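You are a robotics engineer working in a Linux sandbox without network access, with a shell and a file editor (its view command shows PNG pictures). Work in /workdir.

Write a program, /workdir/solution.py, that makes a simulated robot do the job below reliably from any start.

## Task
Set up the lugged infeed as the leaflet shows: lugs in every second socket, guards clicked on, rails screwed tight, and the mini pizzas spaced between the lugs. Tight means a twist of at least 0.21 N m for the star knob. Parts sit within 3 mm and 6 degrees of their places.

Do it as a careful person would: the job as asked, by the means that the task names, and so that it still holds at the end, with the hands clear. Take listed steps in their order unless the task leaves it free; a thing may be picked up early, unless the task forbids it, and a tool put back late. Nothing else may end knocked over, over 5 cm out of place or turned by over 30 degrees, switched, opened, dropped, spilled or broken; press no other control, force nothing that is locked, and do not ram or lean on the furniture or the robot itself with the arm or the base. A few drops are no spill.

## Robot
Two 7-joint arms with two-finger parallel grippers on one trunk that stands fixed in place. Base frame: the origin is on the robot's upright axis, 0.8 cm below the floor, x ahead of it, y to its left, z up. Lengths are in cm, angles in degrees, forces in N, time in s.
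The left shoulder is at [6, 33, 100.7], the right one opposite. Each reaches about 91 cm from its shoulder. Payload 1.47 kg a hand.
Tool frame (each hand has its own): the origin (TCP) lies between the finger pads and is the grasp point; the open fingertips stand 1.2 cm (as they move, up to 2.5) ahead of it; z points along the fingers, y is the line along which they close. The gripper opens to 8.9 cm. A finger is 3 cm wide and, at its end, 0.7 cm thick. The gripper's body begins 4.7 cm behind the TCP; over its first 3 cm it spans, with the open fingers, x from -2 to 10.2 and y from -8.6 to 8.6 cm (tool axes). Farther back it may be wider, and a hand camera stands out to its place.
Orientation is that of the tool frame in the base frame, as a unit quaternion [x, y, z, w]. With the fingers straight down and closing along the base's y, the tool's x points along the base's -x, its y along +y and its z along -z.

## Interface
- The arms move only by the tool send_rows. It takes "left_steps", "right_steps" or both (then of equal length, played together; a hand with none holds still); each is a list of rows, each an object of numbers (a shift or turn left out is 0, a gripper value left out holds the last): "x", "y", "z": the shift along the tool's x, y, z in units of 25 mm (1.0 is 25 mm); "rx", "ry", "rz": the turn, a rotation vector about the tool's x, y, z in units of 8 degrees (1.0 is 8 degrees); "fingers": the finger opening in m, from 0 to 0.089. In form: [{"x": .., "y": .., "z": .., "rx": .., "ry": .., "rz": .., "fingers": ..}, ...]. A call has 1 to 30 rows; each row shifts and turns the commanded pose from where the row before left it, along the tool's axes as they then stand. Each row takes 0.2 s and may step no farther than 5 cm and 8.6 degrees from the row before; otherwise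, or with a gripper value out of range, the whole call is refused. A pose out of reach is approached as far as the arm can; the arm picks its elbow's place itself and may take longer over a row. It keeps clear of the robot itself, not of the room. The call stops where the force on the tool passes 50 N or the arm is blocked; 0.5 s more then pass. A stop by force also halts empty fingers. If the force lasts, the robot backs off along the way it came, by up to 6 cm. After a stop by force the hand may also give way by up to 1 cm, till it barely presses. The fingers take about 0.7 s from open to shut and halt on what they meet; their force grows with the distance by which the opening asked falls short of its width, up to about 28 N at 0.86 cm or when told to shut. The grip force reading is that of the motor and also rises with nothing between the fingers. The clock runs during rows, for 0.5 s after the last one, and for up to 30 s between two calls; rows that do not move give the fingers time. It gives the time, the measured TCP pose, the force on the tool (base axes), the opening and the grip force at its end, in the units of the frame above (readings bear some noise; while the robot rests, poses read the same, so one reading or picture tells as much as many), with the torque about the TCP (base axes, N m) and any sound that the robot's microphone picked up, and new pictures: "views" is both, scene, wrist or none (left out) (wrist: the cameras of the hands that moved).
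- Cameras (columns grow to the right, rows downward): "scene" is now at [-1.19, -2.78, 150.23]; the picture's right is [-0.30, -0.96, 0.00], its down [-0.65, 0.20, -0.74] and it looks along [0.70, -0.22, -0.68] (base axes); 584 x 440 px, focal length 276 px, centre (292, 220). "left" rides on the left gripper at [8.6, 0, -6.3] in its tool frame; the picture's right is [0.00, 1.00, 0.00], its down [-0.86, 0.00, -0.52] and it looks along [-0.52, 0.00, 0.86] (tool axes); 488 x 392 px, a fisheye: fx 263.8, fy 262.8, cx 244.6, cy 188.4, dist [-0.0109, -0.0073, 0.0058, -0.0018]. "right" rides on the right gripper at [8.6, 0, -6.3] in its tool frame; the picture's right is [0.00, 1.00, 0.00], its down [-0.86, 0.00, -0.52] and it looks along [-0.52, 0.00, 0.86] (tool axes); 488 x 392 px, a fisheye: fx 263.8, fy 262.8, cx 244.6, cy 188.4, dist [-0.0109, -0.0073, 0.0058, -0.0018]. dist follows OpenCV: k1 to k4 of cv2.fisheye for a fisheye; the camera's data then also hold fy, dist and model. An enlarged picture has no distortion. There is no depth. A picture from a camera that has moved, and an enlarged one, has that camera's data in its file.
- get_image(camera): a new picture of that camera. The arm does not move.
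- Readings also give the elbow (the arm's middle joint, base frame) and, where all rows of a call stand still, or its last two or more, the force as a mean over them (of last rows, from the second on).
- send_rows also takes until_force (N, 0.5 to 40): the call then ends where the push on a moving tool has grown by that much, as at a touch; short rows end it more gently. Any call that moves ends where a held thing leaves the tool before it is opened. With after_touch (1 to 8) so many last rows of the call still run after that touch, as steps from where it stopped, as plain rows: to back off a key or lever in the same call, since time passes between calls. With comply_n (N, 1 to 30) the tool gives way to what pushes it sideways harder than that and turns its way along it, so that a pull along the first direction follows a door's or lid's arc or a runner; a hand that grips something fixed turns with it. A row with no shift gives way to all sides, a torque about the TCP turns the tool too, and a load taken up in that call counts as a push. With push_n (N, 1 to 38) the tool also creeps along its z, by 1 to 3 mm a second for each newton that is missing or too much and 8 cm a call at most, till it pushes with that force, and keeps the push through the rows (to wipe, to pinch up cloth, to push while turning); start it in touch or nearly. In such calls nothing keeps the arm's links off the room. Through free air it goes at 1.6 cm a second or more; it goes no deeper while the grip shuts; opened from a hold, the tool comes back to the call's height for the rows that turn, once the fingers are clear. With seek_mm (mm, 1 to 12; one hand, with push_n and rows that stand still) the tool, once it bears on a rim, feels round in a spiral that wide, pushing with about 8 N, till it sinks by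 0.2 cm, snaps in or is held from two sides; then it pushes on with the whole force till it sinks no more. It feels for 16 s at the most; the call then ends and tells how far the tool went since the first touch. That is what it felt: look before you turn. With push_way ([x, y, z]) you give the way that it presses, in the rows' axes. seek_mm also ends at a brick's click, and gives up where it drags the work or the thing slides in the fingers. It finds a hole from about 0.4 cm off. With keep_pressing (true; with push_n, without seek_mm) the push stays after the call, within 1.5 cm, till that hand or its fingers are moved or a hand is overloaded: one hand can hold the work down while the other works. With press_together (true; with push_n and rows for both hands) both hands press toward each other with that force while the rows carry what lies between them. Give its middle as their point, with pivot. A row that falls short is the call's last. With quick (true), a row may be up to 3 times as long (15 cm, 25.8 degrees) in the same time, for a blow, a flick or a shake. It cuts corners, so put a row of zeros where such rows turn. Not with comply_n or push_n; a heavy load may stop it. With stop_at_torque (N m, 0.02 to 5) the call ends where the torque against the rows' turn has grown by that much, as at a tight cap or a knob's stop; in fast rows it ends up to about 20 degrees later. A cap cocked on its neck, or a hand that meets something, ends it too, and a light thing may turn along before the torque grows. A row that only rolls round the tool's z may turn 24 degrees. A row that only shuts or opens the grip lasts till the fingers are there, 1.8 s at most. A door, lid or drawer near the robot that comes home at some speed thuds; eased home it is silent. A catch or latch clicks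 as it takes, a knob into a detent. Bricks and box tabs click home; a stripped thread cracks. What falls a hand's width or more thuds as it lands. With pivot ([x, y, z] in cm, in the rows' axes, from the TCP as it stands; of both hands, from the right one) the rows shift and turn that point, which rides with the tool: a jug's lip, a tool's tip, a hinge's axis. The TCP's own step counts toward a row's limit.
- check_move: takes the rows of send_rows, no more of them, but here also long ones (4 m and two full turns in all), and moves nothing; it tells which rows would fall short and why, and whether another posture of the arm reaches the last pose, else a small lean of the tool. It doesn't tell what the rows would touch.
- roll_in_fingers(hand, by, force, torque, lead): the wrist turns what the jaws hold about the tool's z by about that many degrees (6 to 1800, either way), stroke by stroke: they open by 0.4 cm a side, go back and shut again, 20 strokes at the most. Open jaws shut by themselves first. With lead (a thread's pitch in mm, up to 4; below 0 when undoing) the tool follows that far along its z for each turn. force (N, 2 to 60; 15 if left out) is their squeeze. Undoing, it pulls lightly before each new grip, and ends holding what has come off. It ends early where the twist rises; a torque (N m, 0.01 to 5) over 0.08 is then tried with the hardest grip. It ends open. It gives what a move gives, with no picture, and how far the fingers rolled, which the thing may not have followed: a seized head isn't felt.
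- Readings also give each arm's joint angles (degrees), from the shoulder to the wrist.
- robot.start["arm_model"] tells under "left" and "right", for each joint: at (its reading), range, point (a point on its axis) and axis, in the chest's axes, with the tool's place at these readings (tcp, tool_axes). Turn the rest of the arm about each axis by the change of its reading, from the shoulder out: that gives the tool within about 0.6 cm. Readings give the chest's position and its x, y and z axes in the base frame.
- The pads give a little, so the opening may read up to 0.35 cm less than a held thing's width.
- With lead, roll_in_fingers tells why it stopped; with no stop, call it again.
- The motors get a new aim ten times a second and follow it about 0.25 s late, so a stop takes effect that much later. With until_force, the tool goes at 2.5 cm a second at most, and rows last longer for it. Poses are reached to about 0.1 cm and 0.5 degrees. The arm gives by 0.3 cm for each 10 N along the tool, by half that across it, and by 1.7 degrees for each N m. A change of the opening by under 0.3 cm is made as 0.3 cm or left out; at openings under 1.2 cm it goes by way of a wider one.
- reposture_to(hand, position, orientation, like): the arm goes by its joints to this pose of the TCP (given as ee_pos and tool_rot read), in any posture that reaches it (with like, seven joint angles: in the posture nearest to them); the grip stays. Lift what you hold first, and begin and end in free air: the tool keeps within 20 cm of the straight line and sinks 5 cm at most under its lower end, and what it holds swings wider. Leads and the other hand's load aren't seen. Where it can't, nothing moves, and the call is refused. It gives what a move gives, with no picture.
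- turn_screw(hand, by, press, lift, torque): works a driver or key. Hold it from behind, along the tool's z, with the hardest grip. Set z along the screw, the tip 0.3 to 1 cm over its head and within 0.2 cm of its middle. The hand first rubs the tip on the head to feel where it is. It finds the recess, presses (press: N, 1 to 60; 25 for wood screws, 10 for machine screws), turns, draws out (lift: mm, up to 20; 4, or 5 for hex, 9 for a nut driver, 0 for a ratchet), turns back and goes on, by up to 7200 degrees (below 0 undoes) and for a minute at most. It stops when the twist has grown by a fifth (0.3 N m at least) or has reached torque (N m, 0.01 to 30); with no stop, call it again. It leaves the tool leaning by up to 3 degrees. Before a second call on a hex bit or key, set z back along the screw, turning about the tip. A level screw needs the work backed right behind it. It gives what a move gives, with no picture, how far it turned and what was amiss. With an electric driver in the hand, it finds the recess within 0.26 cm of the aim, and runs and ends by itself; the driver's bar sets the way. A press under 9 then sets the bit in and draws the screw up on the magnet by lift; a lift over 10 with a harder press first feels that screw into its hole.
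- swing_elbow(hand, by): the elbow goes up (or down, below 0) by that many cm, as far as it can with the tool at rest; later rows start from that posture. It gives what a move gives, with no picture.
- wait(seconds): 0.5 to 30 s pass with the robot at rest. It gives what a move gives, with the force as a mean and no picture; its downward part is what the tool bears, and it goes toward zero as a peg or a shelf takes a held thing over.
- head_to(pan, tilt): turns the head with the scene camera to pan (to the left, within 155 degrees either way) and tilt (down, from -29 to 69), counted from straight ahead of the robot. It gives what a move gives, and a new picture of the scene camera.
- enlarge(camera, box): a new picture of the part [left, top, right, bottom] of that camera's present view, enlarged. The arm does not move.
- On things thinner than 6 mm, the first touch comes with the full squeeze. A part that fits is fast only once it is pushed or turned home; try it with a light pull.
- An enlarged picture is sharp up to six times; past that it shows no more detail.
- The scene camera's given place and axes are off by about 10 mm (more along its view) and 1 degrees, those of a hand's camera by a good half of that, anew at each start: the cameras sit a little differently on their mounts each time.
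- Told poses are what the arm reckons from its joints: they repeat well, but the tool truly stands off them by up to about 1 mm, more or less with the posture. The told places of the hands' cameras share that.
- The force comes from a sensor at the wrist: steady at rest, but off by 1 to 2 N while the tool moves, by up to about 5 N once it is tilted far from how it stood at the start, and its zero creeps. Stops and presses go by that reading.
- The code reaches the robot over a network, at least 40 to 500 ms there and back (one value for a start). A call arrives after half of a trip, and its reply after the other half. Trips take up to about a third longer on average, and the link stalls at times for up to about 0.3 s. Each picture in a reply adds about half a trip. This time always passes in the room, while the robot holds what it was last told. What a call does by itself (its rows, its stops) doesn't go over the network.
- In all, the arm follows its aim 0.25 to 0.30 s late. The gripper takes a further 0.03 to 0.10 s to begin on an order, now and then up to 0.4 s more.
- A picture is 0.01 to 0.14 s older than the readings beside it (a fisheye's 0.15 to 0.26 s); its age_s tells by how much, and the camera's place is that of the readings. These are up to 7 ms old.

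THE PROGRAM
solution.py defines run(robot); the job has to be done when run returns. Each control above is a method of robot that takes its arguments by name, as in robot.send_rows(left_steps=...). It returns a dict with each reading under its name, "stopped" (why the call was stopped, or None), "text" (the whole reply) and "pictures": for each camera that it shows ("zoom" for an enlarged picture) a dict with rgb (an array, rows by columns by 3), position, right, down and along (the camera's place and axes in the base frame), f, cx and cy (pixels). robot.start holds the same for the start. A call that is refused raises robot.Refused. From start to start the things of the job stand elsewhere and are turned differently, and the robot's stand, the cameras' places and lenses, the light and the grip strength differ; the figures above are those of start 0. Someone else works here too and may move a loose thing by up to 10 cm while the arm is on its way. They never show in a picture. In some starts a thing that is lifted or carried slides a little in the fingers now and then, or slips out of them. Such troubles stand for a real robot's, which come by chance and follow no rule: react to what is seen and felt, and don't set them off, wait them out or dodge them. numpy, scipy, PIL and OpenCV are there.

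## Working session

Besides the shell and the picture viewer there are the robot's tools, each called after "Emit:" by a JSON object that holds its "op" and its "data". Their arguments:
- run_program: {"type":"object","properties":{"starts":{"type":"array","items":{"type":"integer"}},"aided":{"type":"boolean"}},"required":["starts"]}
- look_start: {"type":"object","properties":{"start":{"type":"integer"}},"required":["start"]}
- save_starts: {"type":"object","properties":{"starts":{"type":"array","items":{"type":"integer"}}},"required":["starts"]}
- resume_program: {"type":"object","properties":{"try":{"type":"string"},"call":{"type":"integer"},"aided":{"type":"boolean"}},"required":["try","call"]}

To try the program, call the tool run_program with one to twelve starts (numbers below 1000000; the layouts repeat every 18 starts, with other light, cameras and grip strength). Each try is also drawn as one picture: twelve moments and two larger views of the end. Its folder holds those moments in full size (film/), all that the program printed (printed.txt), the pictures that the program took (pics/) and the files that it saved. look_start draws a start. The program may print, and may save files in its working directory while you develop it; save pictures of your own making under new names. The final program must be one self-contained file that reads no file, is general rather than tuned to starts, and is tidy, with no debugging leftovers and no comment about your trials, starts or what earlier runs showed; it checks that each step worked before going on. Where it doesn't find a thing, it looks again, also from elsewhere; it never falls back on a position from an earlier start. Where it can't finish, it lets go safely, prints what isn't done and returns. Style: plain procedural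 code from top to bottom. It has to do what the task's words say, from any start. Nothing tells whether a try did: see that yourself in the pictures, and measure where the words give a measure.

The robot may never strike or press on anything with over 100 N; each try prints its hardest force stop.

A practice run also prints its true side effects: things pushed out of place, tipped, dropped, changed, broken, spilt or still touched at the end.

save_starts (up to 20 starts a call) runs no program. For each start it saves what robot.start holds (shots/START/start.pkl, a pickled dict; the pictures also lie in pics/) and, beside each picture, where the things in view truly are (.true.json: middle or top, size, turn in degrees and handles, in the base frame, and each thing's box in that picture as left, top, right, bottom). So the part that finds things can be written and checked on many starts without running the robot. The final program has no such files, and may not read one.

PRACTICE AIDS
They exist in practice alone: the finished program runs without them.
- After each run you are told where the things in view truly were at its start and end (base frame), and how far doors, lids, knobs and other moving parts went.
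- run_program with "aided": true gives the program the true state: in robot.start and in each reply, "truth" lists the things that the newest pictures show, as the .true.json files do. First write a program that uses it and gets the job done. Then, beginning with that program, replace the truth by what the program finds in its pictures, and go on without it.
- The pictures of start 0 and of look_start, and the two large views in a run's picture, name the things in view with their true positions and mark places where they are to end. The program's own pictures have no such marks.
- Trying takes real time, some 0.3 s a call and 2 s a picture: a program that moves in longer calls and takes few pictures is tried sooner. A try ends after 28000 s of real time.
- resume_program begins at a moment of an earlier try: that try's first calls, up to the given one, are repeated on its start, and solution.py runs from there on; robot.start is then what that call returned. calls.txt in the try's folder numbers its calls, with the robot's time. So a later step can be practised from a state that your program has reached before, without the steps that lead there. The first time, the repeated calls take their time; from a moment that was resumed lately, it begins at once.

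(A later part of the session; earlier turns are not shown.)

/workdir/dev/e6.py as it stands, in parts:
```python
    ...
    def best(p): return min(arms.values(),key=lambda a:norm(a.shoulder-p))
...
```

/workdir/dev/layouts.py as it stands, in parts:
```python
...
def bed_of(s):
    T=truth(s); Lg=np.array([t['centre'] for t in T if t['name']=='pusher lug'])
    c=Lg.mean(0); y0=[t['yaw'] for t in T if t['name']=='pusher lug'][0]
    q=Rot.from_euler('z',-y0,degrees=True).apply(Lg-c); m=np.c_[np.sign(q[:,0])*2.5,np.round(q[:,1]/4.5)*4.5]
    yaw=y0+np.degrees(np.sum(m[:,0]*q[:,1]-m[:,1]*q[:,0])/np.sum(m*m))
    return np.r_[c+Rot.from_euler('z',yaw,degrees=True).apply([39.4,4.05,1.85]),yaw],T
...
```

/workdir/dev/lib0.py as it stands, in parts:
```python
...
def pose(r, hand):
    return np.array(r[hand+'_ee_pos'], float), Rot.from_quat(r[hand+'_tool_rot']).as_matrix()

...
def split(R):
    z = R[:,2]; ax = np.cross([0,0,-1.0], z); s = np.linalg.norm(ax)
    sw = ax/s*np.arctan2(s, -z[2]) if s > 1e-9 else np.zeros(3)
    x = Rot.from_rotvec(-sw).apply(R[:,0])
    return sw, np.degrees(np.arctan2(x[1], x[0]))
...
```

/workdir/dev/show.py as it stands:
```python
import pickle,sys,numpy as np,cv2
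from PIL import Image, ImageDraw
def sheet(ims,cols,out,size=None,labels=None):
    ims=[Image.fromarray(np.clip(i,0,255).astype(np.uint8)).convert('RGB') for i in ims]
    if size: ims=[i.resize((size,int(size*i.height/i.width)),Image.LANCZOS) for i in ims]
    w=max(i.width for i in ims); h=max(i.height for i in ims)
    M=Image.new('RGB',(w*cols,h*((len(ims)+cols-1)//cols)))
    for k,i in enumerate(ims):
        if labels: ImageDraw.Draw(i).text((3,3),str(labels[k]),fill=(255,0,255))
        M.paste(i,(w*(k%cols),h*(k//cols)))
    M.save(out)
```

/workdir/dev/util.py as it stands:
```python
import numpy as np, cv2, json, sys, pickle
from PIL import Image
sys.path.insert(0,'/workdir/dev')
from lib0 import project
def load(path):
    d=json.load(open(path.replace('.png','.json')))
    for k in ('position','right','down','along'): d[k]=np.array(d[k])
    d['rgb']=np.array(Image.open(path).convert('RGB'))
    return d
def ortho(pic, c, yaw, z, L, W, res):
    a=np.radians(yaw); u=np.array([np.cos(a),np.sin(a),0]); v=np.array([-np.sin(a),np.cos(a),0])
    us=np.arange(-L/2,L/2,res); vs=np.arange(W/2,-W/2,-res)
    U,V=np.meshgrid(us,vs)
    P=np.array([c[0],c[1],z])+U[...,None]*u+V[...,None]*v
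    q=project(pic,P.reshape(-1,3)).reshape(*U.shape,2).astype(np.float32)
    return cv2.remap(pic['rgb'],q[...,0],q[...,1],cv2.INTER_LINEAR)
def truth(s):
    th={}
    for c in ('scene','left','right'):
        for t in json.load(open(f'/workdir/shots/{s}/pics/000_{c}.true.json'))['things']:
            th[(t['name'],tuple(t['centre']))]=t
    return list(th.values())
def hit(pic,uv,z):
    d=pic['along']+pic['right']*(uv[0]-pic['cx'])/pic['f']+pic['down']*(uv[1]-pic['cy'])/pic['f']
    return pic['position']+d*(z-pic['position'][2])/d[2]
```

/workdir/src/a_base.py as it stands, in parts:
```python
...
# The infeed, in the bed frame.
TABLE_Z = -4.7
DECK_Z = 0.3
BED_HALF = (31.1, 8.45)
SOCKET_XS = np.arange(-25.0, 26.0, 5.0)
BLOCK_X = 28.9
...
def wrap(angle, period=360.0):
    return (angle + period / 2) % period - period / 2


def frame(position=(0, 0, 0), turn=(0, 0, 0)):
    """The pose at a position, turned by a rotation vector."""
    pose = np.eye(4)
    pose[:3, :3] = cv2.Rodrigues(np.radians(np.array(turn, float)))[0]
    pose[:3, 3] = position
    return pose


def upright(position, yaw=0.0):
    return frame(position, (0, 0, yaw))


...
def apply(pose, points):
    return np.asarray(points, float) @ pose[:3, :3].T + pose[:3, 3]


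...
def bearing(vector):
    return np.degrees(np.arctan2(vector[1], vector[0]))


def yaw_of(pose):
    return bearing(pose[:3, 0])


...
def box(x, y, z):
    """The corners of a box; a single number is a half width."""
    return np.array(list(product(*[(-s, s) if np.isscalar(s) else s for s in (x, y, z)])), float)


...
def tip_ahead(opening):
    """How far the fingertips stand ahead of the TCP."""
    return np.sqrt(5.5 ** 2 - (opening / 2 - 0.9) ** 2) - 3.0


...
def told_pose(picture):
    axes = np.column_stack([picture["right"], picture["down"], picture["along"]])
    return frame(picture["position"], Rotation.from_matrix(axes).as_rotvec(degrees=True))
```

```bash
cd /workdir && python3 - <<'E'
import pickle,glob,numpy as np
F={}
for s in range(0,72):
    d=pickle.load(open(f'shots/{s}/start.pkl','rb'))
    for c,p in d['pictures'].items(): F.setdefault(c,set()).add((round(p['f'],1),p['cx'],p['cy'],p['rgb'].shape))
    if s in(0,14,17,68,35): print(s,d['head pan, tilt'],d['left_ee_pos'],d['right_ee_pos'])
for c in F: print(c,len(F[c]),sorted(F[c])[:2],sorted(F[c])[-1])
E
cat > src/b_views.py <<'E'


# ---------------------------------------------------------------- pictures

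def gripper_solids(opening):
    """The gripper's outline as convex pieces in the tool frame; the two pads come first."""
    half, tip = opening / 2, tip_ahead(opening)
    finger = [box(1.5, (half, half + 0.7), (tip - 3.5, tip)),
              box(1.6, (half + 0.3, half + 1.3), (tip - 4.0, tip - 0.9)),
              np.r_[box(1.8, (half, half + 1.4), (tip - 4.1,)),
                    box(1.8, (half, half + 3.5), (tip - 6.05,))],
              box(1.8, (half, 0.72 * half + 5.4), (tip - 7.5, tip - 6.3))]
    return ([piece * (1, side, 1) for piece in finger for side in (1, -1)]
            + [box((-2.5, 4.0), 4.9, (-6.0, -4.7)), box((4.0, 10.2), 2.5, (-6.0, -4.7))])


def project(view, points):
    """The pixels at which a view shows these points."""
    lens = view.lens
    x, y, z = np.moveaxis(apply(inv(view.pose), points), -1, 0)
    if lens.get("model") == "fisheye":
        radius = np.hypot(x, y) + 1e-9
        angle = np.minimum(np.arctan2(radius, z), 1.5)
        scale = angle * np.polyval([*lens["dist"][::-1], 1], angle ** 2) / radius
    else:
        scale = np.sign(lens["f"]) / np.maximum(z * np.sign(lens["f"]), 1e-3)
    return np.stack([lens["cx"] + lens["f"] * x * scale,
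                     lens["cy"] + lens.get("fy", lens["f"]) * y * scale], -1).astype(np.float32)


def sample(image, pixels, outside=0):
    return cv2.remap(image.astype(np.float32), pixels[..., 0], pixels[..., 1], cv2.INTER_LINEAR,
                     borderValue=outside)


def silhouette(view, solids, pose, margin=0):
    """The pixels that convex pieces cover."""
    canvas = np.zeros(view.rgb.shape[:2], np.uint8)
    for solid in solids:
        hull = cv2.convexHull(project(view, apply(pose, solid)))
        cv2.fillConvexPoly(canvas, np.round(hull * 16).astype(np.int32), 1, shift=4)
    return cv2.dilate(canvas, disc(margin)) > 0


def disc(radius):
    return cv2.getStructuringElement(cv2.MORPH_ELLIPSE, (2 * radius + 1, 2 * radius + 1))


def scene_view(picture):
    return SimpleNamespace(lens=picture, rgb=picture["rgb"], pose=told_pose(picture),
                           hidden=np.zeros(picture["rgb"].shape[:2], bool))


def hand_view(arm, picture):
    """A hand camera's picture with its true place, even colours and the gripper masked."""
    view = scene_view(picture)
    view.rgb = (picture["rgb"] * arm.gain).astype(np.float32)
    view.told = view.pose
    view.pose = view.told @ arm.mount
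    view.tool = view.told @ inv(arm.camera)
    view.hidden = silhouette(view, gripper_solids(arm.opening)[:8], view.tool, 3)
    rows, columns = np.indices(view.hidden.shape)
    view.hidden |= rows > picture["cy"] + 0.42 * picture["f"]
    view.hidden |= np.hypot(rows - picture["cy"], columns - picture["cx"]) > picture["f"]
    return view


def look(arm):
    return hand_view(arm, arm.robot.get_image(camera=arm.name)["pictures"][arm.name])


def plan_view(view, plane, half, scale):
    """The view redrawn square to a plane, around its origin, at so many pixels a cm."""
    xs, ys = (np.arange(-round(h * scale), round(h * scale) + 1) / scale for h in half)
    pixels = project(view, apply(plane, np.stack(np.meshgrid(xs, ys, 0.0), -1)[:, :, 0]))
    eye = apply(inv(plane), view.pose[:3, 3])
    lens = {"f": -eye[2] * scale, "cx": (eye[0] - xs[0]) * scale, "cy": (eye[1] - ys[0]) * scale}
    return SimpleNamespace(lens=lens, pose=plane @ frame(eye), rgb=sample(view.rgb, pixels),
                           hidden=sample(view.hidden, pixels, 1) > 0.01, scale=scale,
                           corner=plane @ frame((xs[0], ys[0], 0)))


def point_at(plan, column, row):
    return apply(plan.corner, (column / plan.scale, row / plan.scale, 0))


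# ---------------------------------------------------------------- finding the bed

def bed_pattern(scale):
    """How bright the bed and the table around it look from above."""
    x, y = np.abs(np.meshgrid(*(np.arange(-h * scale, h * scale + 1) / scale for h in (33, 11))))
    pattern = 1.0 * ((x < BED_HALF[0]) & (y < BED_HALF[1]))
    pattern[(np.abs(wrap(x, 5)) < 1.55) & (x < 27) & (y < 1.45)] = -1.0
    pattern[(np.abs(x - BLOCK_X) < 1.65) & (y < 2.15)] = -1.0
    return cv2.GaussianBlur(pattern.astype(np.float32), (0, 0), 0.7)


def match_bed(view, guess, half, yaws, heights):
    """The score and the pose at which the bed's pattern suits a view best."""
    pattern, results = bed_pattern(2), []
    for yaw, height in product(yaws, heights):
        plane = guess @ upright((0, 0, height), yaw)
        plan = plan_view(view, plane, (33 + half, 11 + half), 2)
        grey = plan.rgb.mean(2)
        if not plan.hidden.all():
            grey[plan.hidden] = grey[~plan.hidden].mean()
        scores = cv2.matchTemplate(grey + np.indices(grey.shape, np.float32).sum(0) % 2 * 20,
                                   pattern, cv2.TM_CCOEFF_NORMED)
        _, score, _, (column, row) = cv2.minMaxLoc(scores)
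        middle = point_at(plan, column + pattern.shape[1] // 2, row + pattern.shape[0] // 2)
        facing = bearing(middle) - 90
        results.append((score, upright(middle, facing + wrap(yaw_of(plane) - facing, 180))))
    return max(results, key=lambda result: result[0])


def bed_in_scene(view):
    """The score and the rough pose of the bed in the scene camera's view."""
    ahead = apply(upright((0, 0, WORK_HEIGHT), bearing(view.pose[:3, 2])), (65, 0, 0))
    _, bed = match_bed(view, upright(ahead), 45, range(0, 180, 3), (-4, 0, 4))
    return match_bed(view, bed, 5, np.arange(-2, 2.1, 0.5), range(-4, 5))
E
cat > dev/env.py <<'E'
import sys,glob,pickle,time,json
sys.path.insert(0,'/workdir/dev')
for _f in sorted(glob.glob('/workdir/src/[a-y]_*.py')): exec(compile(open(_f).read(),_f,'exec'))
from show import sheet
np.set_printoptions(suppress=True,precision=2,linewidth=200)
def fake(d,mount=None):
    return SimpleNamespace(gain=np.ones(3),mount=np.eye(4) if mount is None else mount,camera=d['camera'],opening=d['opening'],name=d['hand'])
E
sed -i 's/^TABLE_Z = -4.7/WORK_HEIGHT = 80.0\nTABLE_Z = -4.7/' src/a_base.py
cat > dev/t_scene.py <<'E'
exec(open('/workdir/dev/env.py').read())
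from layouts import bed_of
for s in list(range(18))+[32,68]:
    d=pickle.load(open(f'/workdir/shots/{s}/start.pkl','rb')); t=time.time()
    sc,b=bed_in_scene(scene_view(d['pictures']['scene'])); tb,_=bed_of(s)
    print(s,round(sc,2),b[:3,3]-tb[:3],round(yaw_of(b)-tb[3],1),round(time.time()-t,1),end=' | ')
E
python3 dev/t_scene.py
```

```text
0 [-17.2, 42.6] [39.09, 3.29, 107.79] [36.22, -28.85, 111.06]
14 [0.9, 45.2] [43.84, 68.09, 99.05] [36.67, -13.8, 109.91]
17 [-34.9, 53.1] [44.81, 42.89, 103.26] [6.86, -73.04, 110.37]
35 [-42.0, 54.5] [44.88, 42.88, 105.8] [6.78, -73.06, 110.26]
68 [-41.0, 48.2] [46.22, -2.54, 107.48] [6.86, -73.02, 110.61]
scene 70 [(218.0, 292.0, 220.0, (440, 584, 3)), (219.8, 292.0, 220.0, (440, 584, 3))] (298.1, 292.0, 220.0, (440, 584, 3))
right 1 [(263.8, 244.6, 188.4, (392, 488, 3))] (263.8, 244.6, 188.4, (392, 488, 3))
left 1 [(263.8, 244.6, 188.4, (392, 488, 3))] (263.8, 244.6, 188.4, (392, 488, 3))
0 0.54 [ 5.4 -6.6 -7.5] -0.2 1.5 | 1 0.62 [ 3.3 -0.1 -2.3] 0.8 1.5 | 2 0.53 [11.1  8.4 -6. ] -0.5 1.6 | 3 0.74 [ 4.   1.9 -0. ] -0.1 1.4 | 4 0.69 [ 7.   3.8 -6.5] -1.5 1.4 | 5 0.55 [ 3.1 -1.6 -6.5] -0.5 1.4 | 6 0.54 [10.2  1.6 -6.1] 0.1 1.5 | 7 0.65 [ 5.3 -3.7 -6. ] 0.3 1.4 | 8 0.66 [ 0.7 -1.6 -1. ] 0.4 1.5 | 9 0.68 [-2.3 -2.1  0.3] 0.2 1.4 | 10 0.53 [1.4 1.4 0.3] 2.0 1.4 | 11 0.71 [-0.7 -1.3  1. ] 0.5 1.4 | 12 0.54 [ 0.2  0.6 -2. ] 1.1 1.5 | 13 0.7 [ 0.9 -0.4 -1.1] -1.0 1.5 | 14 0.53 [ 3.1 18.1 -6.5] 0.8 1.5 | 15 0.66 [ 1.1 -1.   1.5] 0.3 1.5 | 16 0.58 [ 9.5  7.5 -7.6] 0.8 1.7 | 17 0.66 [ 6.7 -2.4 -3.1] 2.6 1.4 | 32 0.65 [ 6.7  2.6 -6.2] 2.2 1.5 | 68 0.62 [ 6.7 -0.8 -6.1] 0.2 1.5 | 
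```

```bash
cd /workdir && cat > dev/t_scene2.py <<'E'
exec(open('/workdir/dev/env.py').read())
import util
from layouts import bed_of
ims=[]
for s in (1,2,5,17):
    f=sorted(glob.glob(f'/workdir/runs/012_start{s}/pics/*scene.png'))[1]; v=scene_view(util.load(f))
    sc,b=bed_in_scene(v); tb,_=bed_of(s)
    print(s,round(sc,2),b[:3,3]-tb[:3],round(yaw_of(b)-tb[3],1))
    ims.append(plan_view(v,upright(tb[:3],tb[3]),(45,20),6).rgb[::-1])
for s in (0,2,14,16):
    v=scene_view(pickle.load(open(f'/workdir/shots/{s}/start.pkl','rb'))['pictures']['scene']); tb,_=bed_of(s)
    ims.append(plan_view(v,upright(tb[:3],tb[3]),(45,20),6).rgb[::-1])
sheet(ims,2,'/tmp/m.png')
E
python3 dev/t_scene2.py
```

```text
1 0.74 [ 2.3 -1.1 -1.3] 0.8
2 0.74 [2.9 0.5 2. ] -0.5
5 0.73 [-0.6  0.3 -2.5] -0.0
17 0.67 [ 9.9 -2.4 -6.1] 2.6
```

View /tmp/m.png

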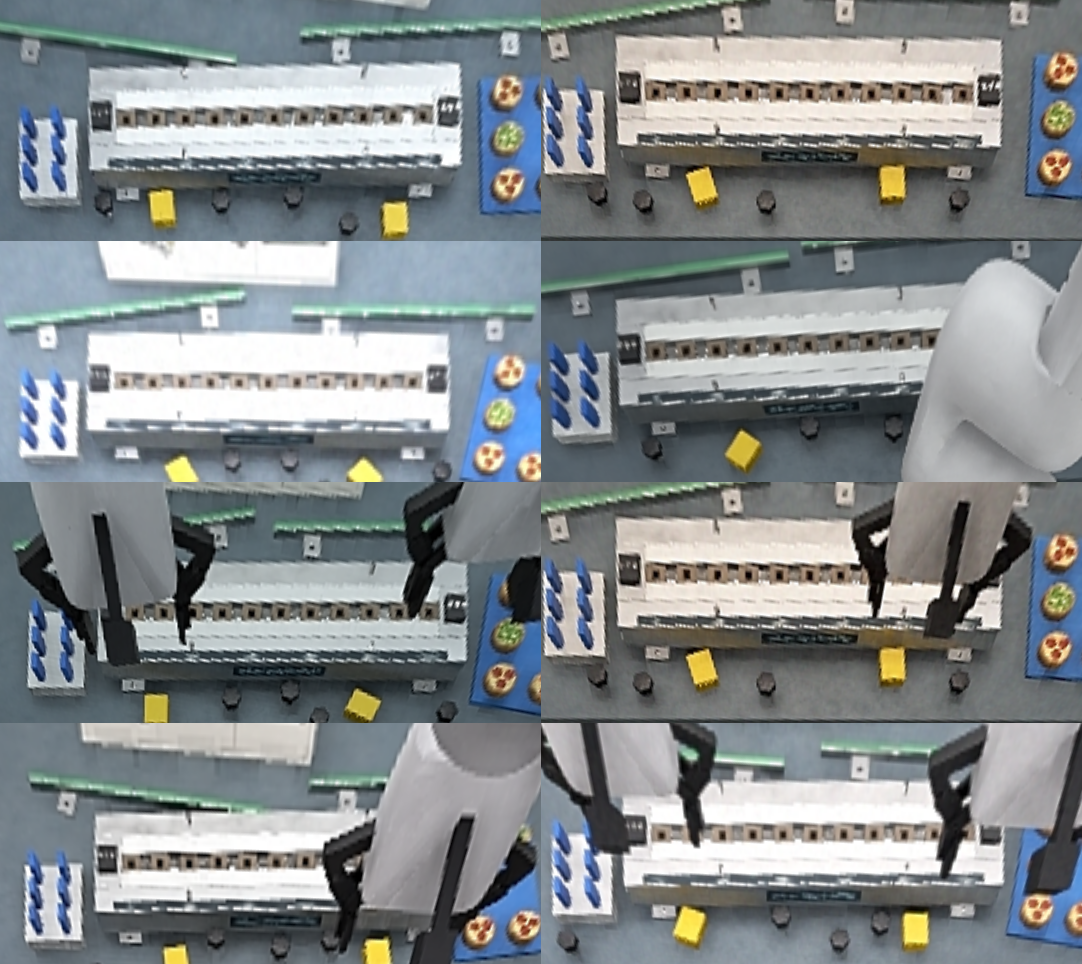

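```bash
cd /workdir && python3 - <<'E'
s=open('src/b_views.py').read()
i=s.index('# ---------------------------------------------------------------- finding the bed')
open('src/b_views.py','w').write(s[:i].rstrip()+'\n')
open('src/c_bed.py','w').write('''

# ---------------------------------------------------------------- measuring the bed

def bed_patterns():
    """How bright the bed and how brown its chain look from above, at two pixels a cm."""
    x, y = np.abs(np.meshgrid(np.arange(-66, 67) / 2, np.arange(-22, 23) / 2))
    brown = 1.0 * ((np.abs(wrap(x, 5)) < 1.55) & (x < 27) & (y < 1.45))
    bright = 1.0 * ((x < BED_HALF[0]) & (y < BED_HALF[1])) - brown
    bright[(np.abs(x - BLOCK_X) < 1.65) & (y < 2.15)] = -1.5
    return [cv2.GaussianBlur(pattern.astype(np.float32), (0, 0), 0.7)
            for pattern in (bright, brown[20:-20, 12:-12])]


def match_bed(view, guess, leeway, yaws, heights):
    """The score and the pose at which the bed's patterns suit a view best."""
    bright, brown = bed_patterns()
    results = []
    for yaw, height in product(yaws, heights):
        plane = guess @ upright((0, 0, height), yaw)
        plan = plan_view(view, plane, (33 + leeway, 11 + leeway), 2)
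        plan.rgb[plan.hidden] = view.rgb[::8, ::8].mean((0, 1))
        grain = np.indices(plan.hidden.shape, np.float32).sum(0) % 2
        warmth = (plan.rgb[..., 0] - plan.rgb[..., 2]) / (plan.rgb.sum(2) + 30) + 0.02 * grain
        scores = (cv2.matchTemplate(plan.rgb.mean(2) + 20 * grain, bright, cv2.TM_CCOEFF_NORMED)
                  + cv2.matchTemplate(warmth[20:-20, 12:-12], brown, cv2.TM_CCOEFF_NORMED))
        _, score, _, (column, row) = cv2.minMaxLoc(scores / 2)
        middle = point_at(plan, column + 66, row + 22)
        across = bearing(middle) - 90
        results.append((score, upright(middle, across + wrap(yaw_of(plane) - across, 180))))
    return max(results, key=lambda result: result[0])


def bed_in_scene(view):
    """The score and the rough pose of the bed in the scene camera's view."""
    ahead = apply(upright((0, 0, WORK_HEIGHT), bearing(view.pose[:3, 2])), (65, 0, 0))
    _, bed = match_bed(view, upright(ahead), 40, np.arange(0, 180, 2.5), (-6, -3, 0, 3))
    return match_bed(view, bed, 6, np.arange(-2, 2.1, 0.5), range(-4, 5))
''')
E
python3 dev/t_scene2.py; python3 dev/t_scene.py
```

```text
1 0.66 [ 1.3 -0.6 -0.3] 1.3
2 0.6 [2.5 0.4 2. ] -0.0
5 0.71 [-0.   0.8 -3.5] -0.0
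17 0.56 [ 1.8 -1.1  0.9] 2.1
0 0.6 [-1.1 -1.8 -0.5] 0.3 2.3 | 1 0.57 [ 1.3 -0.6 -0.3] 0.8 2.4 | 2 0.45 [2.  0.4 2. ] -1.0 2.5 | 3 0.65 [2.6 1.4 1. ] -0.6 2.5 | 4 0.62 [ 1.3  1.6 -1.5] -1.5 2.4 | 5 0.59 [-0.   0.3 -3.5] -0.0 2.5 | 6 0.51 [1.7 0.2 1.9] 0.1 2.6 | 7 0.61 [ 1.4 -1.  -2. ] 0.3 2.7 | 8 0.58 [ 0.7 -1.1 -1. ] 0.9 2.6 | 9 0.66 [-1.8 -1.7  0.3] 0.2 2.6 | 10 0.49 [1.4 1.4 0.3] 1.5 2.5 | 11 0.63 [-1.2 -1.4  1. ] 1.0 2.6 | 12 0.51 [-1.8  0.5  0. ] 0.6 2.6 | 13 0.67 [ 0.9 -0.3 -1.1] -1.0 2.5 | 14 0.43 [ 0.6 18.9 -4.5] 2.3 2.5 | 15 0.66 [ 0.7 -1.1  1.5] 0.3 2.5 | 16 0.56 [ 0.4 -0.4  1.4] 0.3 2.6 | 17 0.55 [ 1.8 -1.1  0.9] 2.1 2.6 | 32 0.6 [-1.2  0.3  1.8] 1.7 2.5 | 68 0.5 [ 1.2  0.4 -1.1] 0.7 2.6 | 
```

```bash
cd /workdir && cat > dev/t_sock.py <<'E'
exec(open('/workdir/dev/env.py').read())
ims=[]
for s in (1,2,5,17):
    bed,D=pickle.load(open(f'runs/012_start{s}/data.pkl','rb'))
    for i in (0,4,24,27):
        d=D[i]; v=hand_view(fake(d),d['pic']); t=time.time()
        sc,b=match_bed(v,bed,8,np.arange(-3,3.1,1),np.arange(-3,3.1,.5)); print(s,i,round(sc,2),apply(inv(bed),b[:3,3]),round(yaw_of(b)-yaw_of(bed),1),round(time.time()-t,1))
        ims.append(plan_view(v,b@upright((-17 if i<24 else 17,0,0)),(15,2.4),28).rgb[::-1])
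sheet(ims,2,'/tmp/m.png')
E
python3 dev/t_sock.py
```

```text
1 0 0.59 [ 0.5 -0.5 -0.5] 0.0 0.3
1 4 0.31 [-1.   0.  -0.5] 0.0 0.3
1 24 0.6 [ 0.51  0.49 -1.  ] -1.0 0.2
1 27 0.38 [ 0.5  0.5 -1. ] 0.0 0.2
2 0 0.61 [0.98 1.02 0.  ] 1.0 0.2
2 4 0.34 [0.5  0.02 0.  ] 2.0 0.2
2 24 0.67 [-0.   0.   0.5] 0.0 0.2
2 27 0.39 [0.01 0.5  0.5 ] -1.0 0.2
5 0 0.59 [ 0.   0.  -1.5] -1.0 0.2
5 4 0.37 [-0.51 -0.49 -1.  ] -1.0 0.2
5 24 0.64 [-0.49  0.51  0.5 ] -1.0 0.2
5 27 0.38 [0.01 0.5  0.5 ] -1.0 0.2
17 0 0.62 [-0.   0.5 -0.5] 0.0 0.3
17 4 0.35 [-0.   0.  -0.5] 0.0 0.3
17 24 0.65 [ 0.01  0.5  -0.5 ] -1.0 0.2
17 27 0.31 [ 5.03  0.82 -0.5 ] -2.0 0.3
```

View /tmp/m.png

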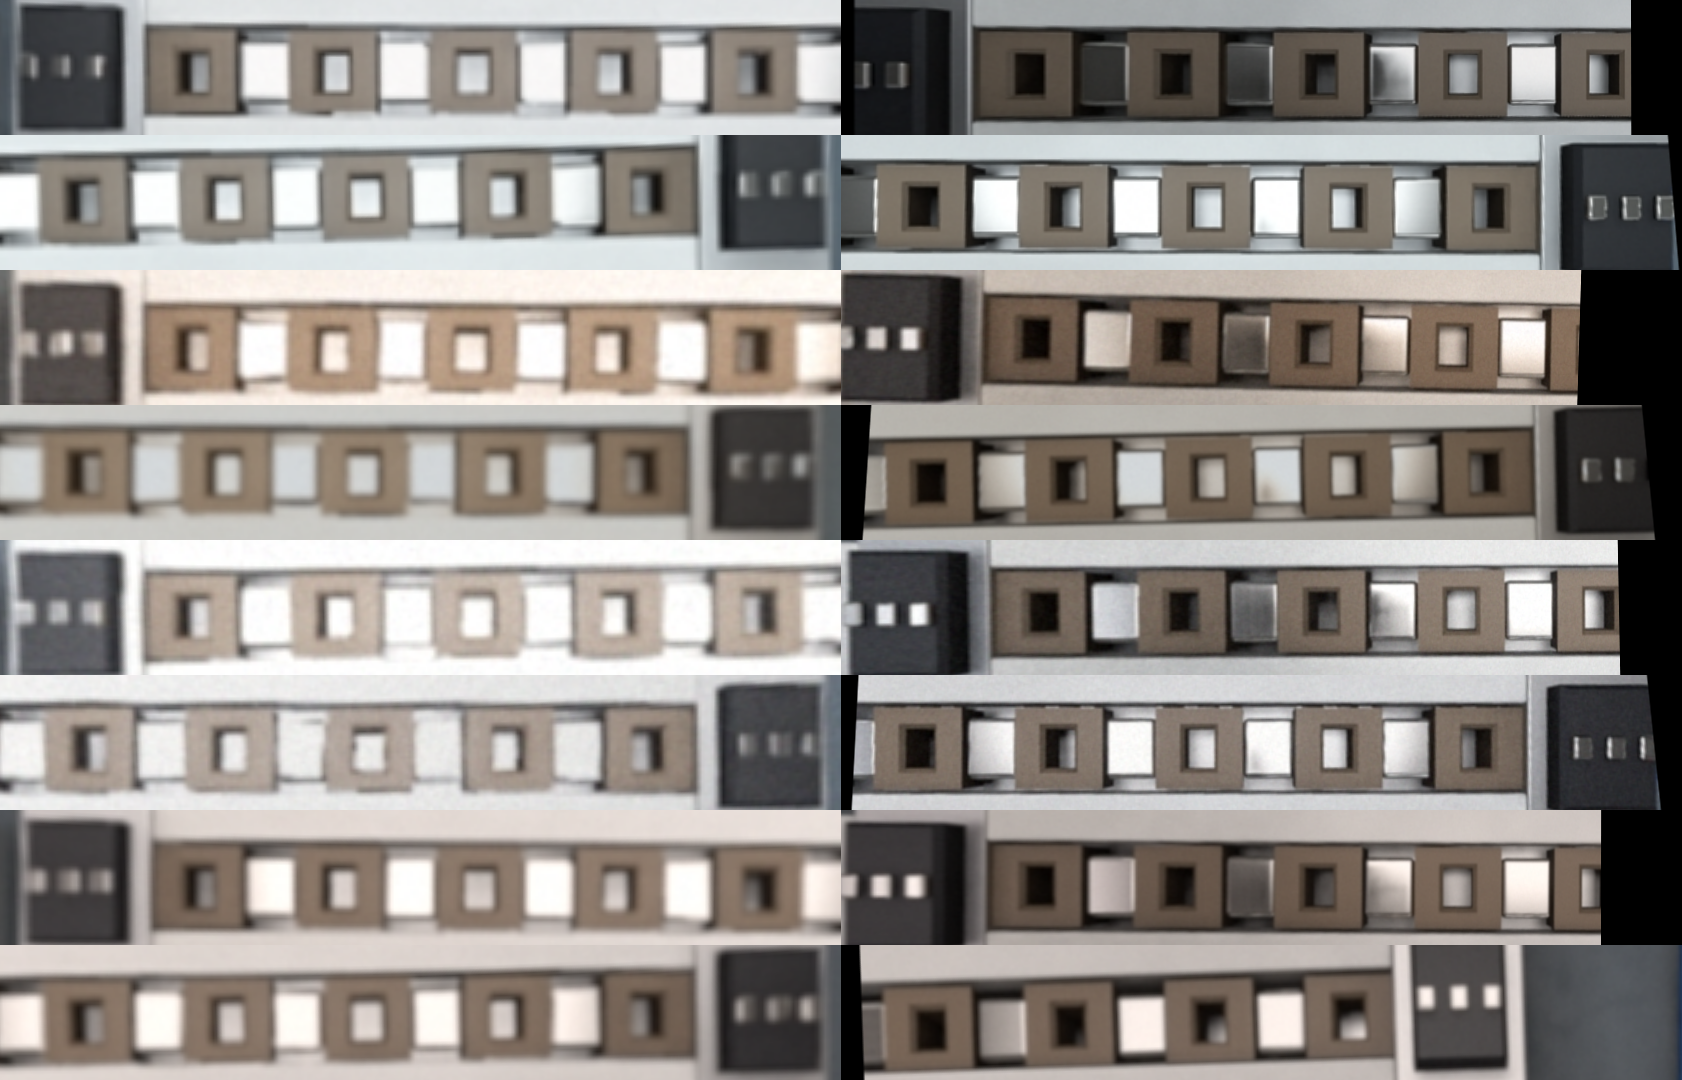

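```bash
cd /workdir && cat >> src/b_views.py <<'E'


def outline(plan, solids, pose):
    """Points of the solids (in their own frame) that lie on their visible silhouette."""
    points = []
    for solid in solids:
        corners = solid[cv2.convexHull(project(plan, apply(pose, solid)), returnPoints=False)[:, 0]]
        corners = np.r_[corners, corners[:1]]
        run = np.r_[0, np.cumsum(norm(np.diff(project(plan, apply(pose, corners)), axis=0), axis=1))]
        points.append(np.column_stack([np.interp(np.arange(0, run[-1], 3), run, axis)
                                       for axis in corners.T]))
    points = np.concatenate(points)
    covered = ndimage.binary_erosion(silhouette(plan, solids, pose), iterations=2) | plan.hidden
    return points[sample(covered, project(plan, apply(pose, points))[None], 1)[0] < 0.5]


def overlap(plan, mask, solids, pose):
    """How well a silhouette agrees with the mask in and just around it, from 0 to 1."""
    shape = silhouette(plan, solids, pose) & ~plan.hidden
    near = mask & silhouette(plan, solids, pose, round(0.4 * plan.scale)) & ~plan.hidden
    return (shape & near).sum() / max((shape | near).sum(), plan.scale ** 2)


def fit_outline(plan, mask, solids, place, spreads):
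    """Finds the changes for which the solids at place(changes) best trace the mask's edge."""
    depth = ndimage.distance_transform_edt(mask) - ndimage.distance_transform_edt(~mask)
    depth = cv2.GaussianBlur((depth - mask + 0.5).astype(np.float32), (0, 0), 1) / plan.scale
    changes, spreads = np.zeros(len(spreads)), np.array(spreads, float)
    for tolerance in (0.4, 0.15, 0.06, 0.06):
        points = outline(plan, solids, place(changes * spreads))

        def misfit(trial):
            pixels = project(plan, apply(place(trial * spreads), points), float)
            gaps = ndimage.map_coordinates(depth, pixels.T[::-1], float, 1, "nearest") / tolerance
            return np.r_[gaps / (1 + gaps ** 2) ** 0.4, trial]

        changes = least_squares(misfit, changes, max_nfev=15).x
    return place(changes * spreads)
E
python3 - <<'E'
s=open('/workdir/src/b_views.py').read()
s=s.replace('def project(view, points):','def project(view, points, precision=np.float32):').replace('* y * scale], -1).astype(np.float32)','* y * scale], -1).astype(precision)')
s=s.replace('''def plan_view(''','''def look_closely(arm, points):
    """An enlarged view that just holds these points."""
    whole = SimpleNamespace(lens=arm.lens, pose=arm.pose @ arm.camera @ arm.mount)
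    size = np.array(arm.lens["rgb"].shape[1::-1])
    pixels = np.clip(project(whole, points), 0, size)
    half = np.clip(np.ptp(pixels, axis=0).max() / 2, 45, 150)
    middle = np.clip((pixels.min(0) + pixels.max(0)) / 2, half, size - half)
    reply = arm.robot.enlarge(camera=arm.name, box=[int(v) for v in (*middle - half, *middle + half)])
    return hand_view(arm, reply["pictures"]["zoom"])


def plan_view(''')
open('/workdir/src/b_views.py','w').write(s)
E
cat >> src/c_bed.py <<'E'


def first_edge(profile):
    """Where a run of colours first leaves the colour that it begins with, in samples."""
    start = profile[:4].mean(0)
    slope = norm(ndimage.gaussian_filter1d(profile, 1, axis=0, order=1), axis=1)
    k = np.argmax(norm(profile - start, axis=1) > 0.08 * norm(start))
    while 0 < k < len(slope) - 1 and max(slope[k - 1], slope[k + 1]) > slope[k]:
        k += 1 if slope[k + 1] > slope[k] else -1
    if not 0 < k < len(slope) - 1:
        return np.nan
    before, peak, after = slope[k - 1:k + 2]
    return k + (before - after) / (2 * (before - 2 * peak + after) - 1e-9)


def socket_middle(view, guess):
    """The middle of the empty socket near a pose, from its outer and inner edges, or None."""
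    plan = plan_view(view, guess, (3.6, 3.6), 40)
    red, _, blue = cv2.split(cv2.GaussianBlur(plan.rgb, (0, 0), 2) + 5)
    brown = (red > 1.14 * blue) & (red < 1.9 * blue) & ~plan.hidden
    if brown.mean() < 0.07:
        return None
    brown &= np.abs(np.log(red / np.percentile(red[brown], 60))) < 0.18
    x, y = np.abs(np.meshgrid(*[np.arange(-74, 75) / 40] * 2))
    ring = (x < 1.55) & (y < 1.45) & ((x > 0.67) | (y > 0.88))
    scores = cv2.matchTemplate(np.float32(brown), np.float32(1.5 * ring - 0.5), cv2.TM_CCORR)
    _, score, _, corner = cv2.minMaxLoc(scores)
    face = plan.rgb[corner[1]:corner[1] + 149, corner[0]:corner[0] + 149]
    offsets = []
    for run, mid in ((face[54:95].mean(0), 44), (face[:, 60:89].mean(1), 47)):
        for steps in (74 + mid + np.arange(-2, 27), 74 + mid - np.arange(-2, 27)):
            offsets.append((first_edge(run[steps]) - first_edge(run[::-1][steps])) / 2)
    outer, inner = np.array(offsets[::2]), -np.array(offsets[1::2])
    if score < 0.55 * ring.sum() or not np.all(np.abs(outer - inner) < 2.4):
        return None
    return point_at(plan, *(np.array(corner) + 74 + (outer + inner) / 2))


def socket_marks(view, bed):
    """The empty sockets that a view shows: their places in the bed frame and where they seem to be."""
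    places = [(x, 0, 0) for x in SOCKET_XS]
    marks = [(place, socket_middle(view, bed @ frame(place))) for place in places]
    marks = [mark for mark in marks if mark[1] is not None]
    return np.reshape(marks, (-1, 2, 3)).transpose(1, 0, 2)
E
cat > dev/t_sock.py <<'E'
exec(open('/workdir/dev/env.py').read())
TABLE_COLOUR=np.array([92,101,110.])
def gain_of(d,b):
    v=hand_view(fake(d),d['pic']); p=plan_view(v,b@frame((0,12,TABLE_Z)),(28,2),2)
    return TABLE_COLOUR/np.median(p.rgb[~p.hidden],0)
if __name__=='__main__':
 for s in (1,2,5,17):
    bed,D=pickle.load(open(f'runs/012_start{s}/data.pkl','rb'))
    for i0 in (0,24):
        d=D[i0]; sc,b=match_bed(hand_view(fake(d),d['pic']),bed,8,np.arange(-3,3.1,1),np.arange(-3,3.1,.5)); g=gain_of(d,b)
        for i in (0,3,4,5):
            d=D[i0+i]; a=fake(d); a.gain=g; v=hand_view(a,d['pic']); t=time.time()
            P,Q=socket_marks(v,b); Q=apply(inv(b),Q)-P
            r=[np.polyval(np.polyfit(P[:,0],Q[:,k],2-k),P[:,0])-Q[:,k] for k in(0,1)] if len(P)>3 else [0]
            print(s,i0+i,P[:,0].astype(int),(np.abs(r).max(-1)*10).round(2),end=' | ')
        print(round(time.time()-t,2))
E
python3 dev/t_sock.py
```

```text
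1 0 [0 5] 0 | 1 3 [-25 -20 -15 -10  -5] [0.08 0.11] | 1 4 [-15 -10] 0 | 1 5 [] 0 | 0.07
1 24 [15 20] 0 | 1 27 [ 5 10 15 20 25] [0.07 0.13] | 1 28 [ 5 10 25] 0 | 1 29 [10 15 20 25] [0.04 0.02] | 0.07
2 0 [] 0 | 2 3 [-25 -20 -15 -10] [0.18 0.03] | 2 4 [-25 -20 -15 -10] [0.04 0.05] | 2 5 [-25 -20 -15] 0 | 0.08
2 24 [] 0 | 2 27 [10 20] 0 | 2 28 [20 25] 0 | 2 29 [10 15] 0 | 0.08
5 0 [] 0 | 5 3 [-25 -20 -15 -10  -5] [0.09 0.12] | 5 4 [-20 -15 -10] 0 | 5 5 [-25 -20 -15] 0 | 0.07
5 24 [25] 0 | 5 27 [ 5 10 15 20 25] [0.08 0.02] | 5 28 [ 5 10 15 20 25] [0.14 0.05] | 5 29 [10 15 20] 0 | 0.07
17 0 [] 0 | 17 3 [-25 -10] 0 | 17 4 [-25 -15 -10] 0 | 17 5 [-25 -20 -15  -5] [0.06 0.05] | 0.08
17 24 [25] 0 | 17 27 [] 0 | 17 28 [ 5 10 25] 0 | 17 29 [20] 0 | 0.06
```

```bash
cd /workdir && cat > dev/t_sock2.py <<'E'
__name__='x'; exec(open('/workdir/dev/t_sock.py').read())
src=open('src/c_bed.py').read().replace("    if score < 0.55 * ring.sum()","    LOG.append((face,round(score/ring.sum(),2),(outer-inner).round(1),brown[corner[1]:corner[1] + 149, corner[0]:corner[0] + 149]))\n    if score < 0.55 * ring.sum()"); exec(src)
LOG=[]
for s,i0,ii in ((17,24,(3,5)),(2,24,(3,4)),(1,0,(5,))):
    bed,D=pickle.load(open(f'runs/012_start{s}/data.pkl','rb'))
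    d=D[i0]; sc,b=match_bed(hand_view(fake(d),d['pic']),bed,8,np.arange(-3,3.1,1),np.arange(-3,3.1,.5)); g=gain_of(d,b)
    for i in ii:
        d=D[i0+i]; a=fake(d); a.gain=g; v=hand_view(a,d['pic']); socket_marks(v,b)
print([np.median(l[0][60:90,112:122],(0,1)).round() for l in LOG[::3]])
sheet([np.r_[l[0]*1.4,np.dstack([l[3]*255]*3)] for l in LOG],10,'/tmp/m.png',None,[f'{l[1]} {l[2]}' for l in LOG])
E
python3 dev/t_sock2.py
```

```text
[array([115., 102.,  91.], dtype=float32), array([108.,  98.,  91.], dtype=float32), array([114., 103.,  94.], dtype=float32), array([99., 90., 81.], dtype=float32), array([95., 84., 75.], dtype=float32), array([88., 79., 71.], dtype=float32), array([97., 86., 78.], dtype=float32), array([102.,  89.,  78.], dtype=float32)]
```

View /tmp/m.png

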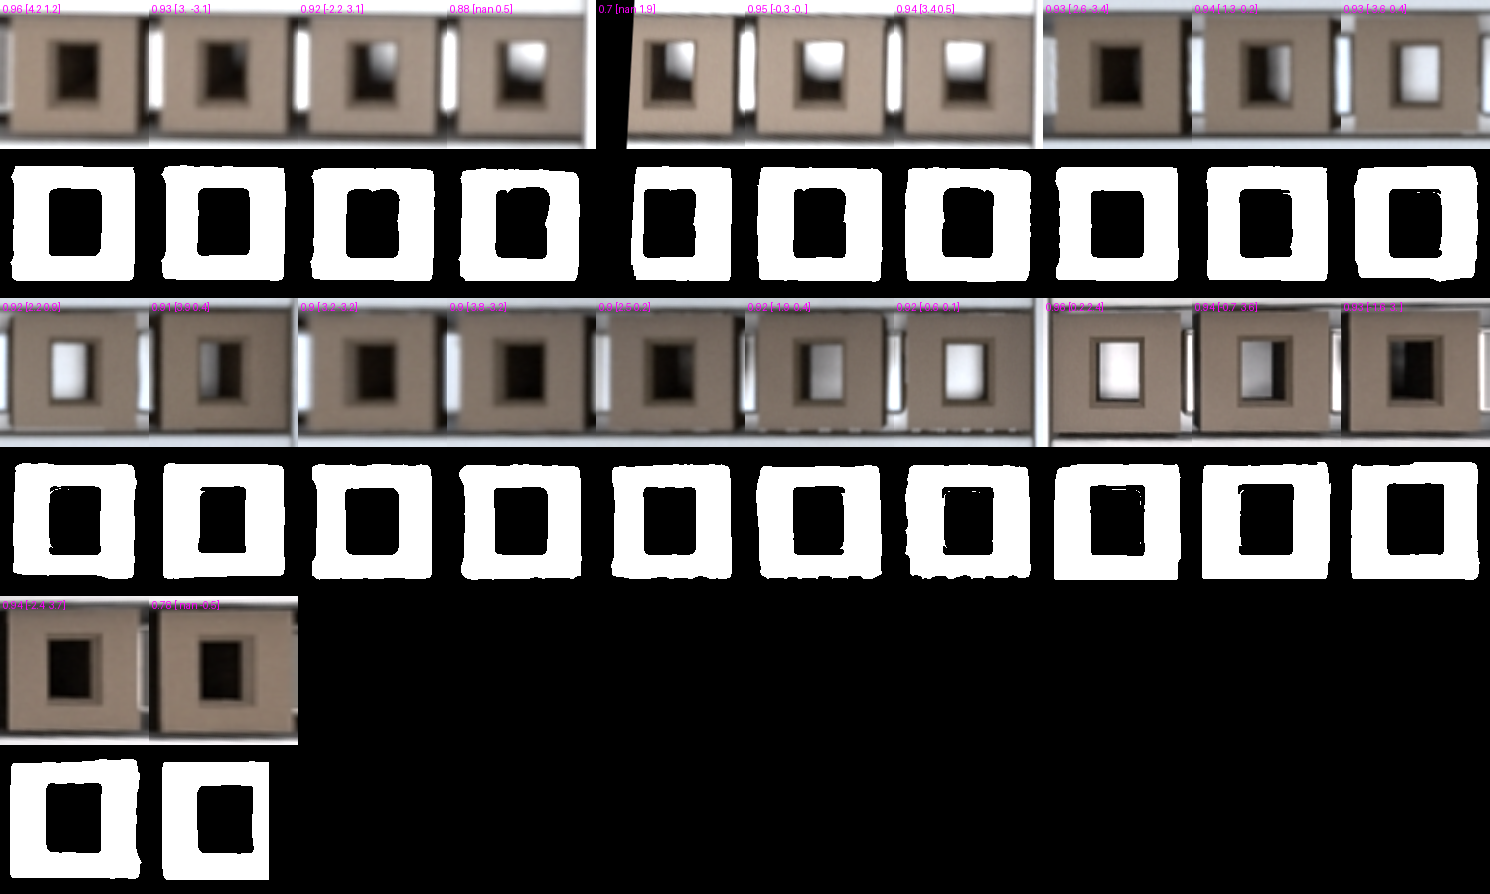

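```bash
cd /workdir && cat > dev/t_sock3.py <<'E'
__name__='x'; exec(open('/workdir/dev/t_sock.py').read())
def cross(profile,th=.12):
    start=profile[:4].mean(0); d=norm(profile-start,axis=1)/norm(start); k=np.argmax(d>th)
    return np.nan if k==0 else k-(d[k]-th)/(d[k]-d[k-1])
def est(view,guess):
    plan = plan_view(view, guess, (3.6, 3.6), 40)
    red, _, blue = cv2.split(cv2.GaussianBlur(plan.rgb, (0, 0), 1.5) + 5)
    brown = (red > 1.1 * blue) & (red < 1.9 * blue) & ~plan.hidden
    if brown.mean() < 0.07: return None
    brown &= np.abs(np.log(red / np.percentile(red[brown], 60))) < 0.16
    x, y = np.abs(np.meshgrid(*[np.arange(-74, 75) / 40] * 2))
    ring = (x < 1.55) & (y < 1.45) & ((x > 0.67) | (y > 0.88))
    scores = cv2.GaussianBlur(cv2.matchTemplate(np.float32(brown), np.float32(1.5 * ring - 0.5), cv2.TM_CCORR),(0,0),3)
    _, score, _, c = cv2.minMaxLoc(scores)
    if plan.hidden[c[1]:c[1] + 149, c[0]:c[0] + 149].any(): return None
    m=np.array(ndimage.center_of_mass(np.maximum(scores-.95*score,0))[::-1])+74
    face = plan.rgb[c[1]:c[1] + 149, c[0]:c[0] + 149]; out=[m]
    for fe in (first_edge,cross):
        offsets = []
        for run, mid in ((face[54:95].mean(0), 44), (face[:, 60:89].mean(1), 47)):
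            for steps in (74 + mid + np.arange(-2, 27), 74 + mid - np.arange(-2, 27)):
                offsets.append((fe(run[steps]) - fe(run[::-1][steps])) / 2)
        out+=[np.array(c)+74+offsets[::2],np.array(c)+74-np.array(offsets[1::2])]
    e=apply(inv(guess),view.pose[:3,3])
    return np.array(out)/4, e[:2]/e[2]
R=[]
for s,i0 in ((1,0),(1,24),(2,0),(5,0),(5,24)):
    bed,D=pickle.load(open(f'runs/012_start{s}/data.pkl','rb'))
    d=D[i0]; sc,b=match_bed(hand_view(fake(d),d['pic']),bed,8,np.arange(-3,3.1,1),np.arange(-3,3.1,.5)); g=gain_of(d,b)
    for i in (3,4,5):
        d=D[i0+i]; a=fake(d); a.gain=g; v=hand_view(a,d['pic']); w=hand_view(a,d['pic']); w.rgb=cv2.GaussianBlur(w.rgb,(0,0),1.3)
        for x in SOCKET_XS:
            A,B=est(v,b@frame((x,0,0))),est(w,b@frame((x,0,0)))
            if A and B: R.append((np.r_[A[0],B[0]]-(A[0][1]+A[0][4])/2,A[1]))
E=np.array([r[0] for r in R]); T=np.array([r[1] for r in R]); print(len(E))
for k,n in enumerate(['mask','g out','g in','c out','c in']*2):
    o=[]
    for ax in(0,1):
        ok=np.isfinite(E[:,k,ax]); o+=[np.sqrt(np.mean(E[ok,k,ax]**2)),np.polyfit(T[ok,ax],E[ok,k,ax],1)[0],np.abs(E[ok,k,ax]).max()]
    print(n,np.array(o),ok.sum())
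E
python3 dev/t_sock3.py
```

```text
68
mask [ 0.14 -0.08  0.56  0.13 -0.71  0.49] 68
g out [ 0.18 -0.    0.63  0.18  3.68  0.56] 68
g in [ 0.31 -0.49  1.21  0.26 -3.59  0.73] 68
c out [ 0.23 -0.11  0.84  0.22  1.5   0.6 ] 68
c in [ 0.18  0.    0.63  0.18 -3.68  0.56] 68
mask [ 0.21 -0.11  0.62  0.16 -0.91  0.44] 68
g out [0.37 0.05 0.94 0.46 1.18 1.36] 68
g in [ 0.55  0.62  1.29  0.33 -3.86  0.93] 68
c out [ 0.35 -0.18  1.3   0.52  4.05  1.47] 68
c in [ 0.38  0.05  0.88  0.26 -5.06  0.87] 68
```

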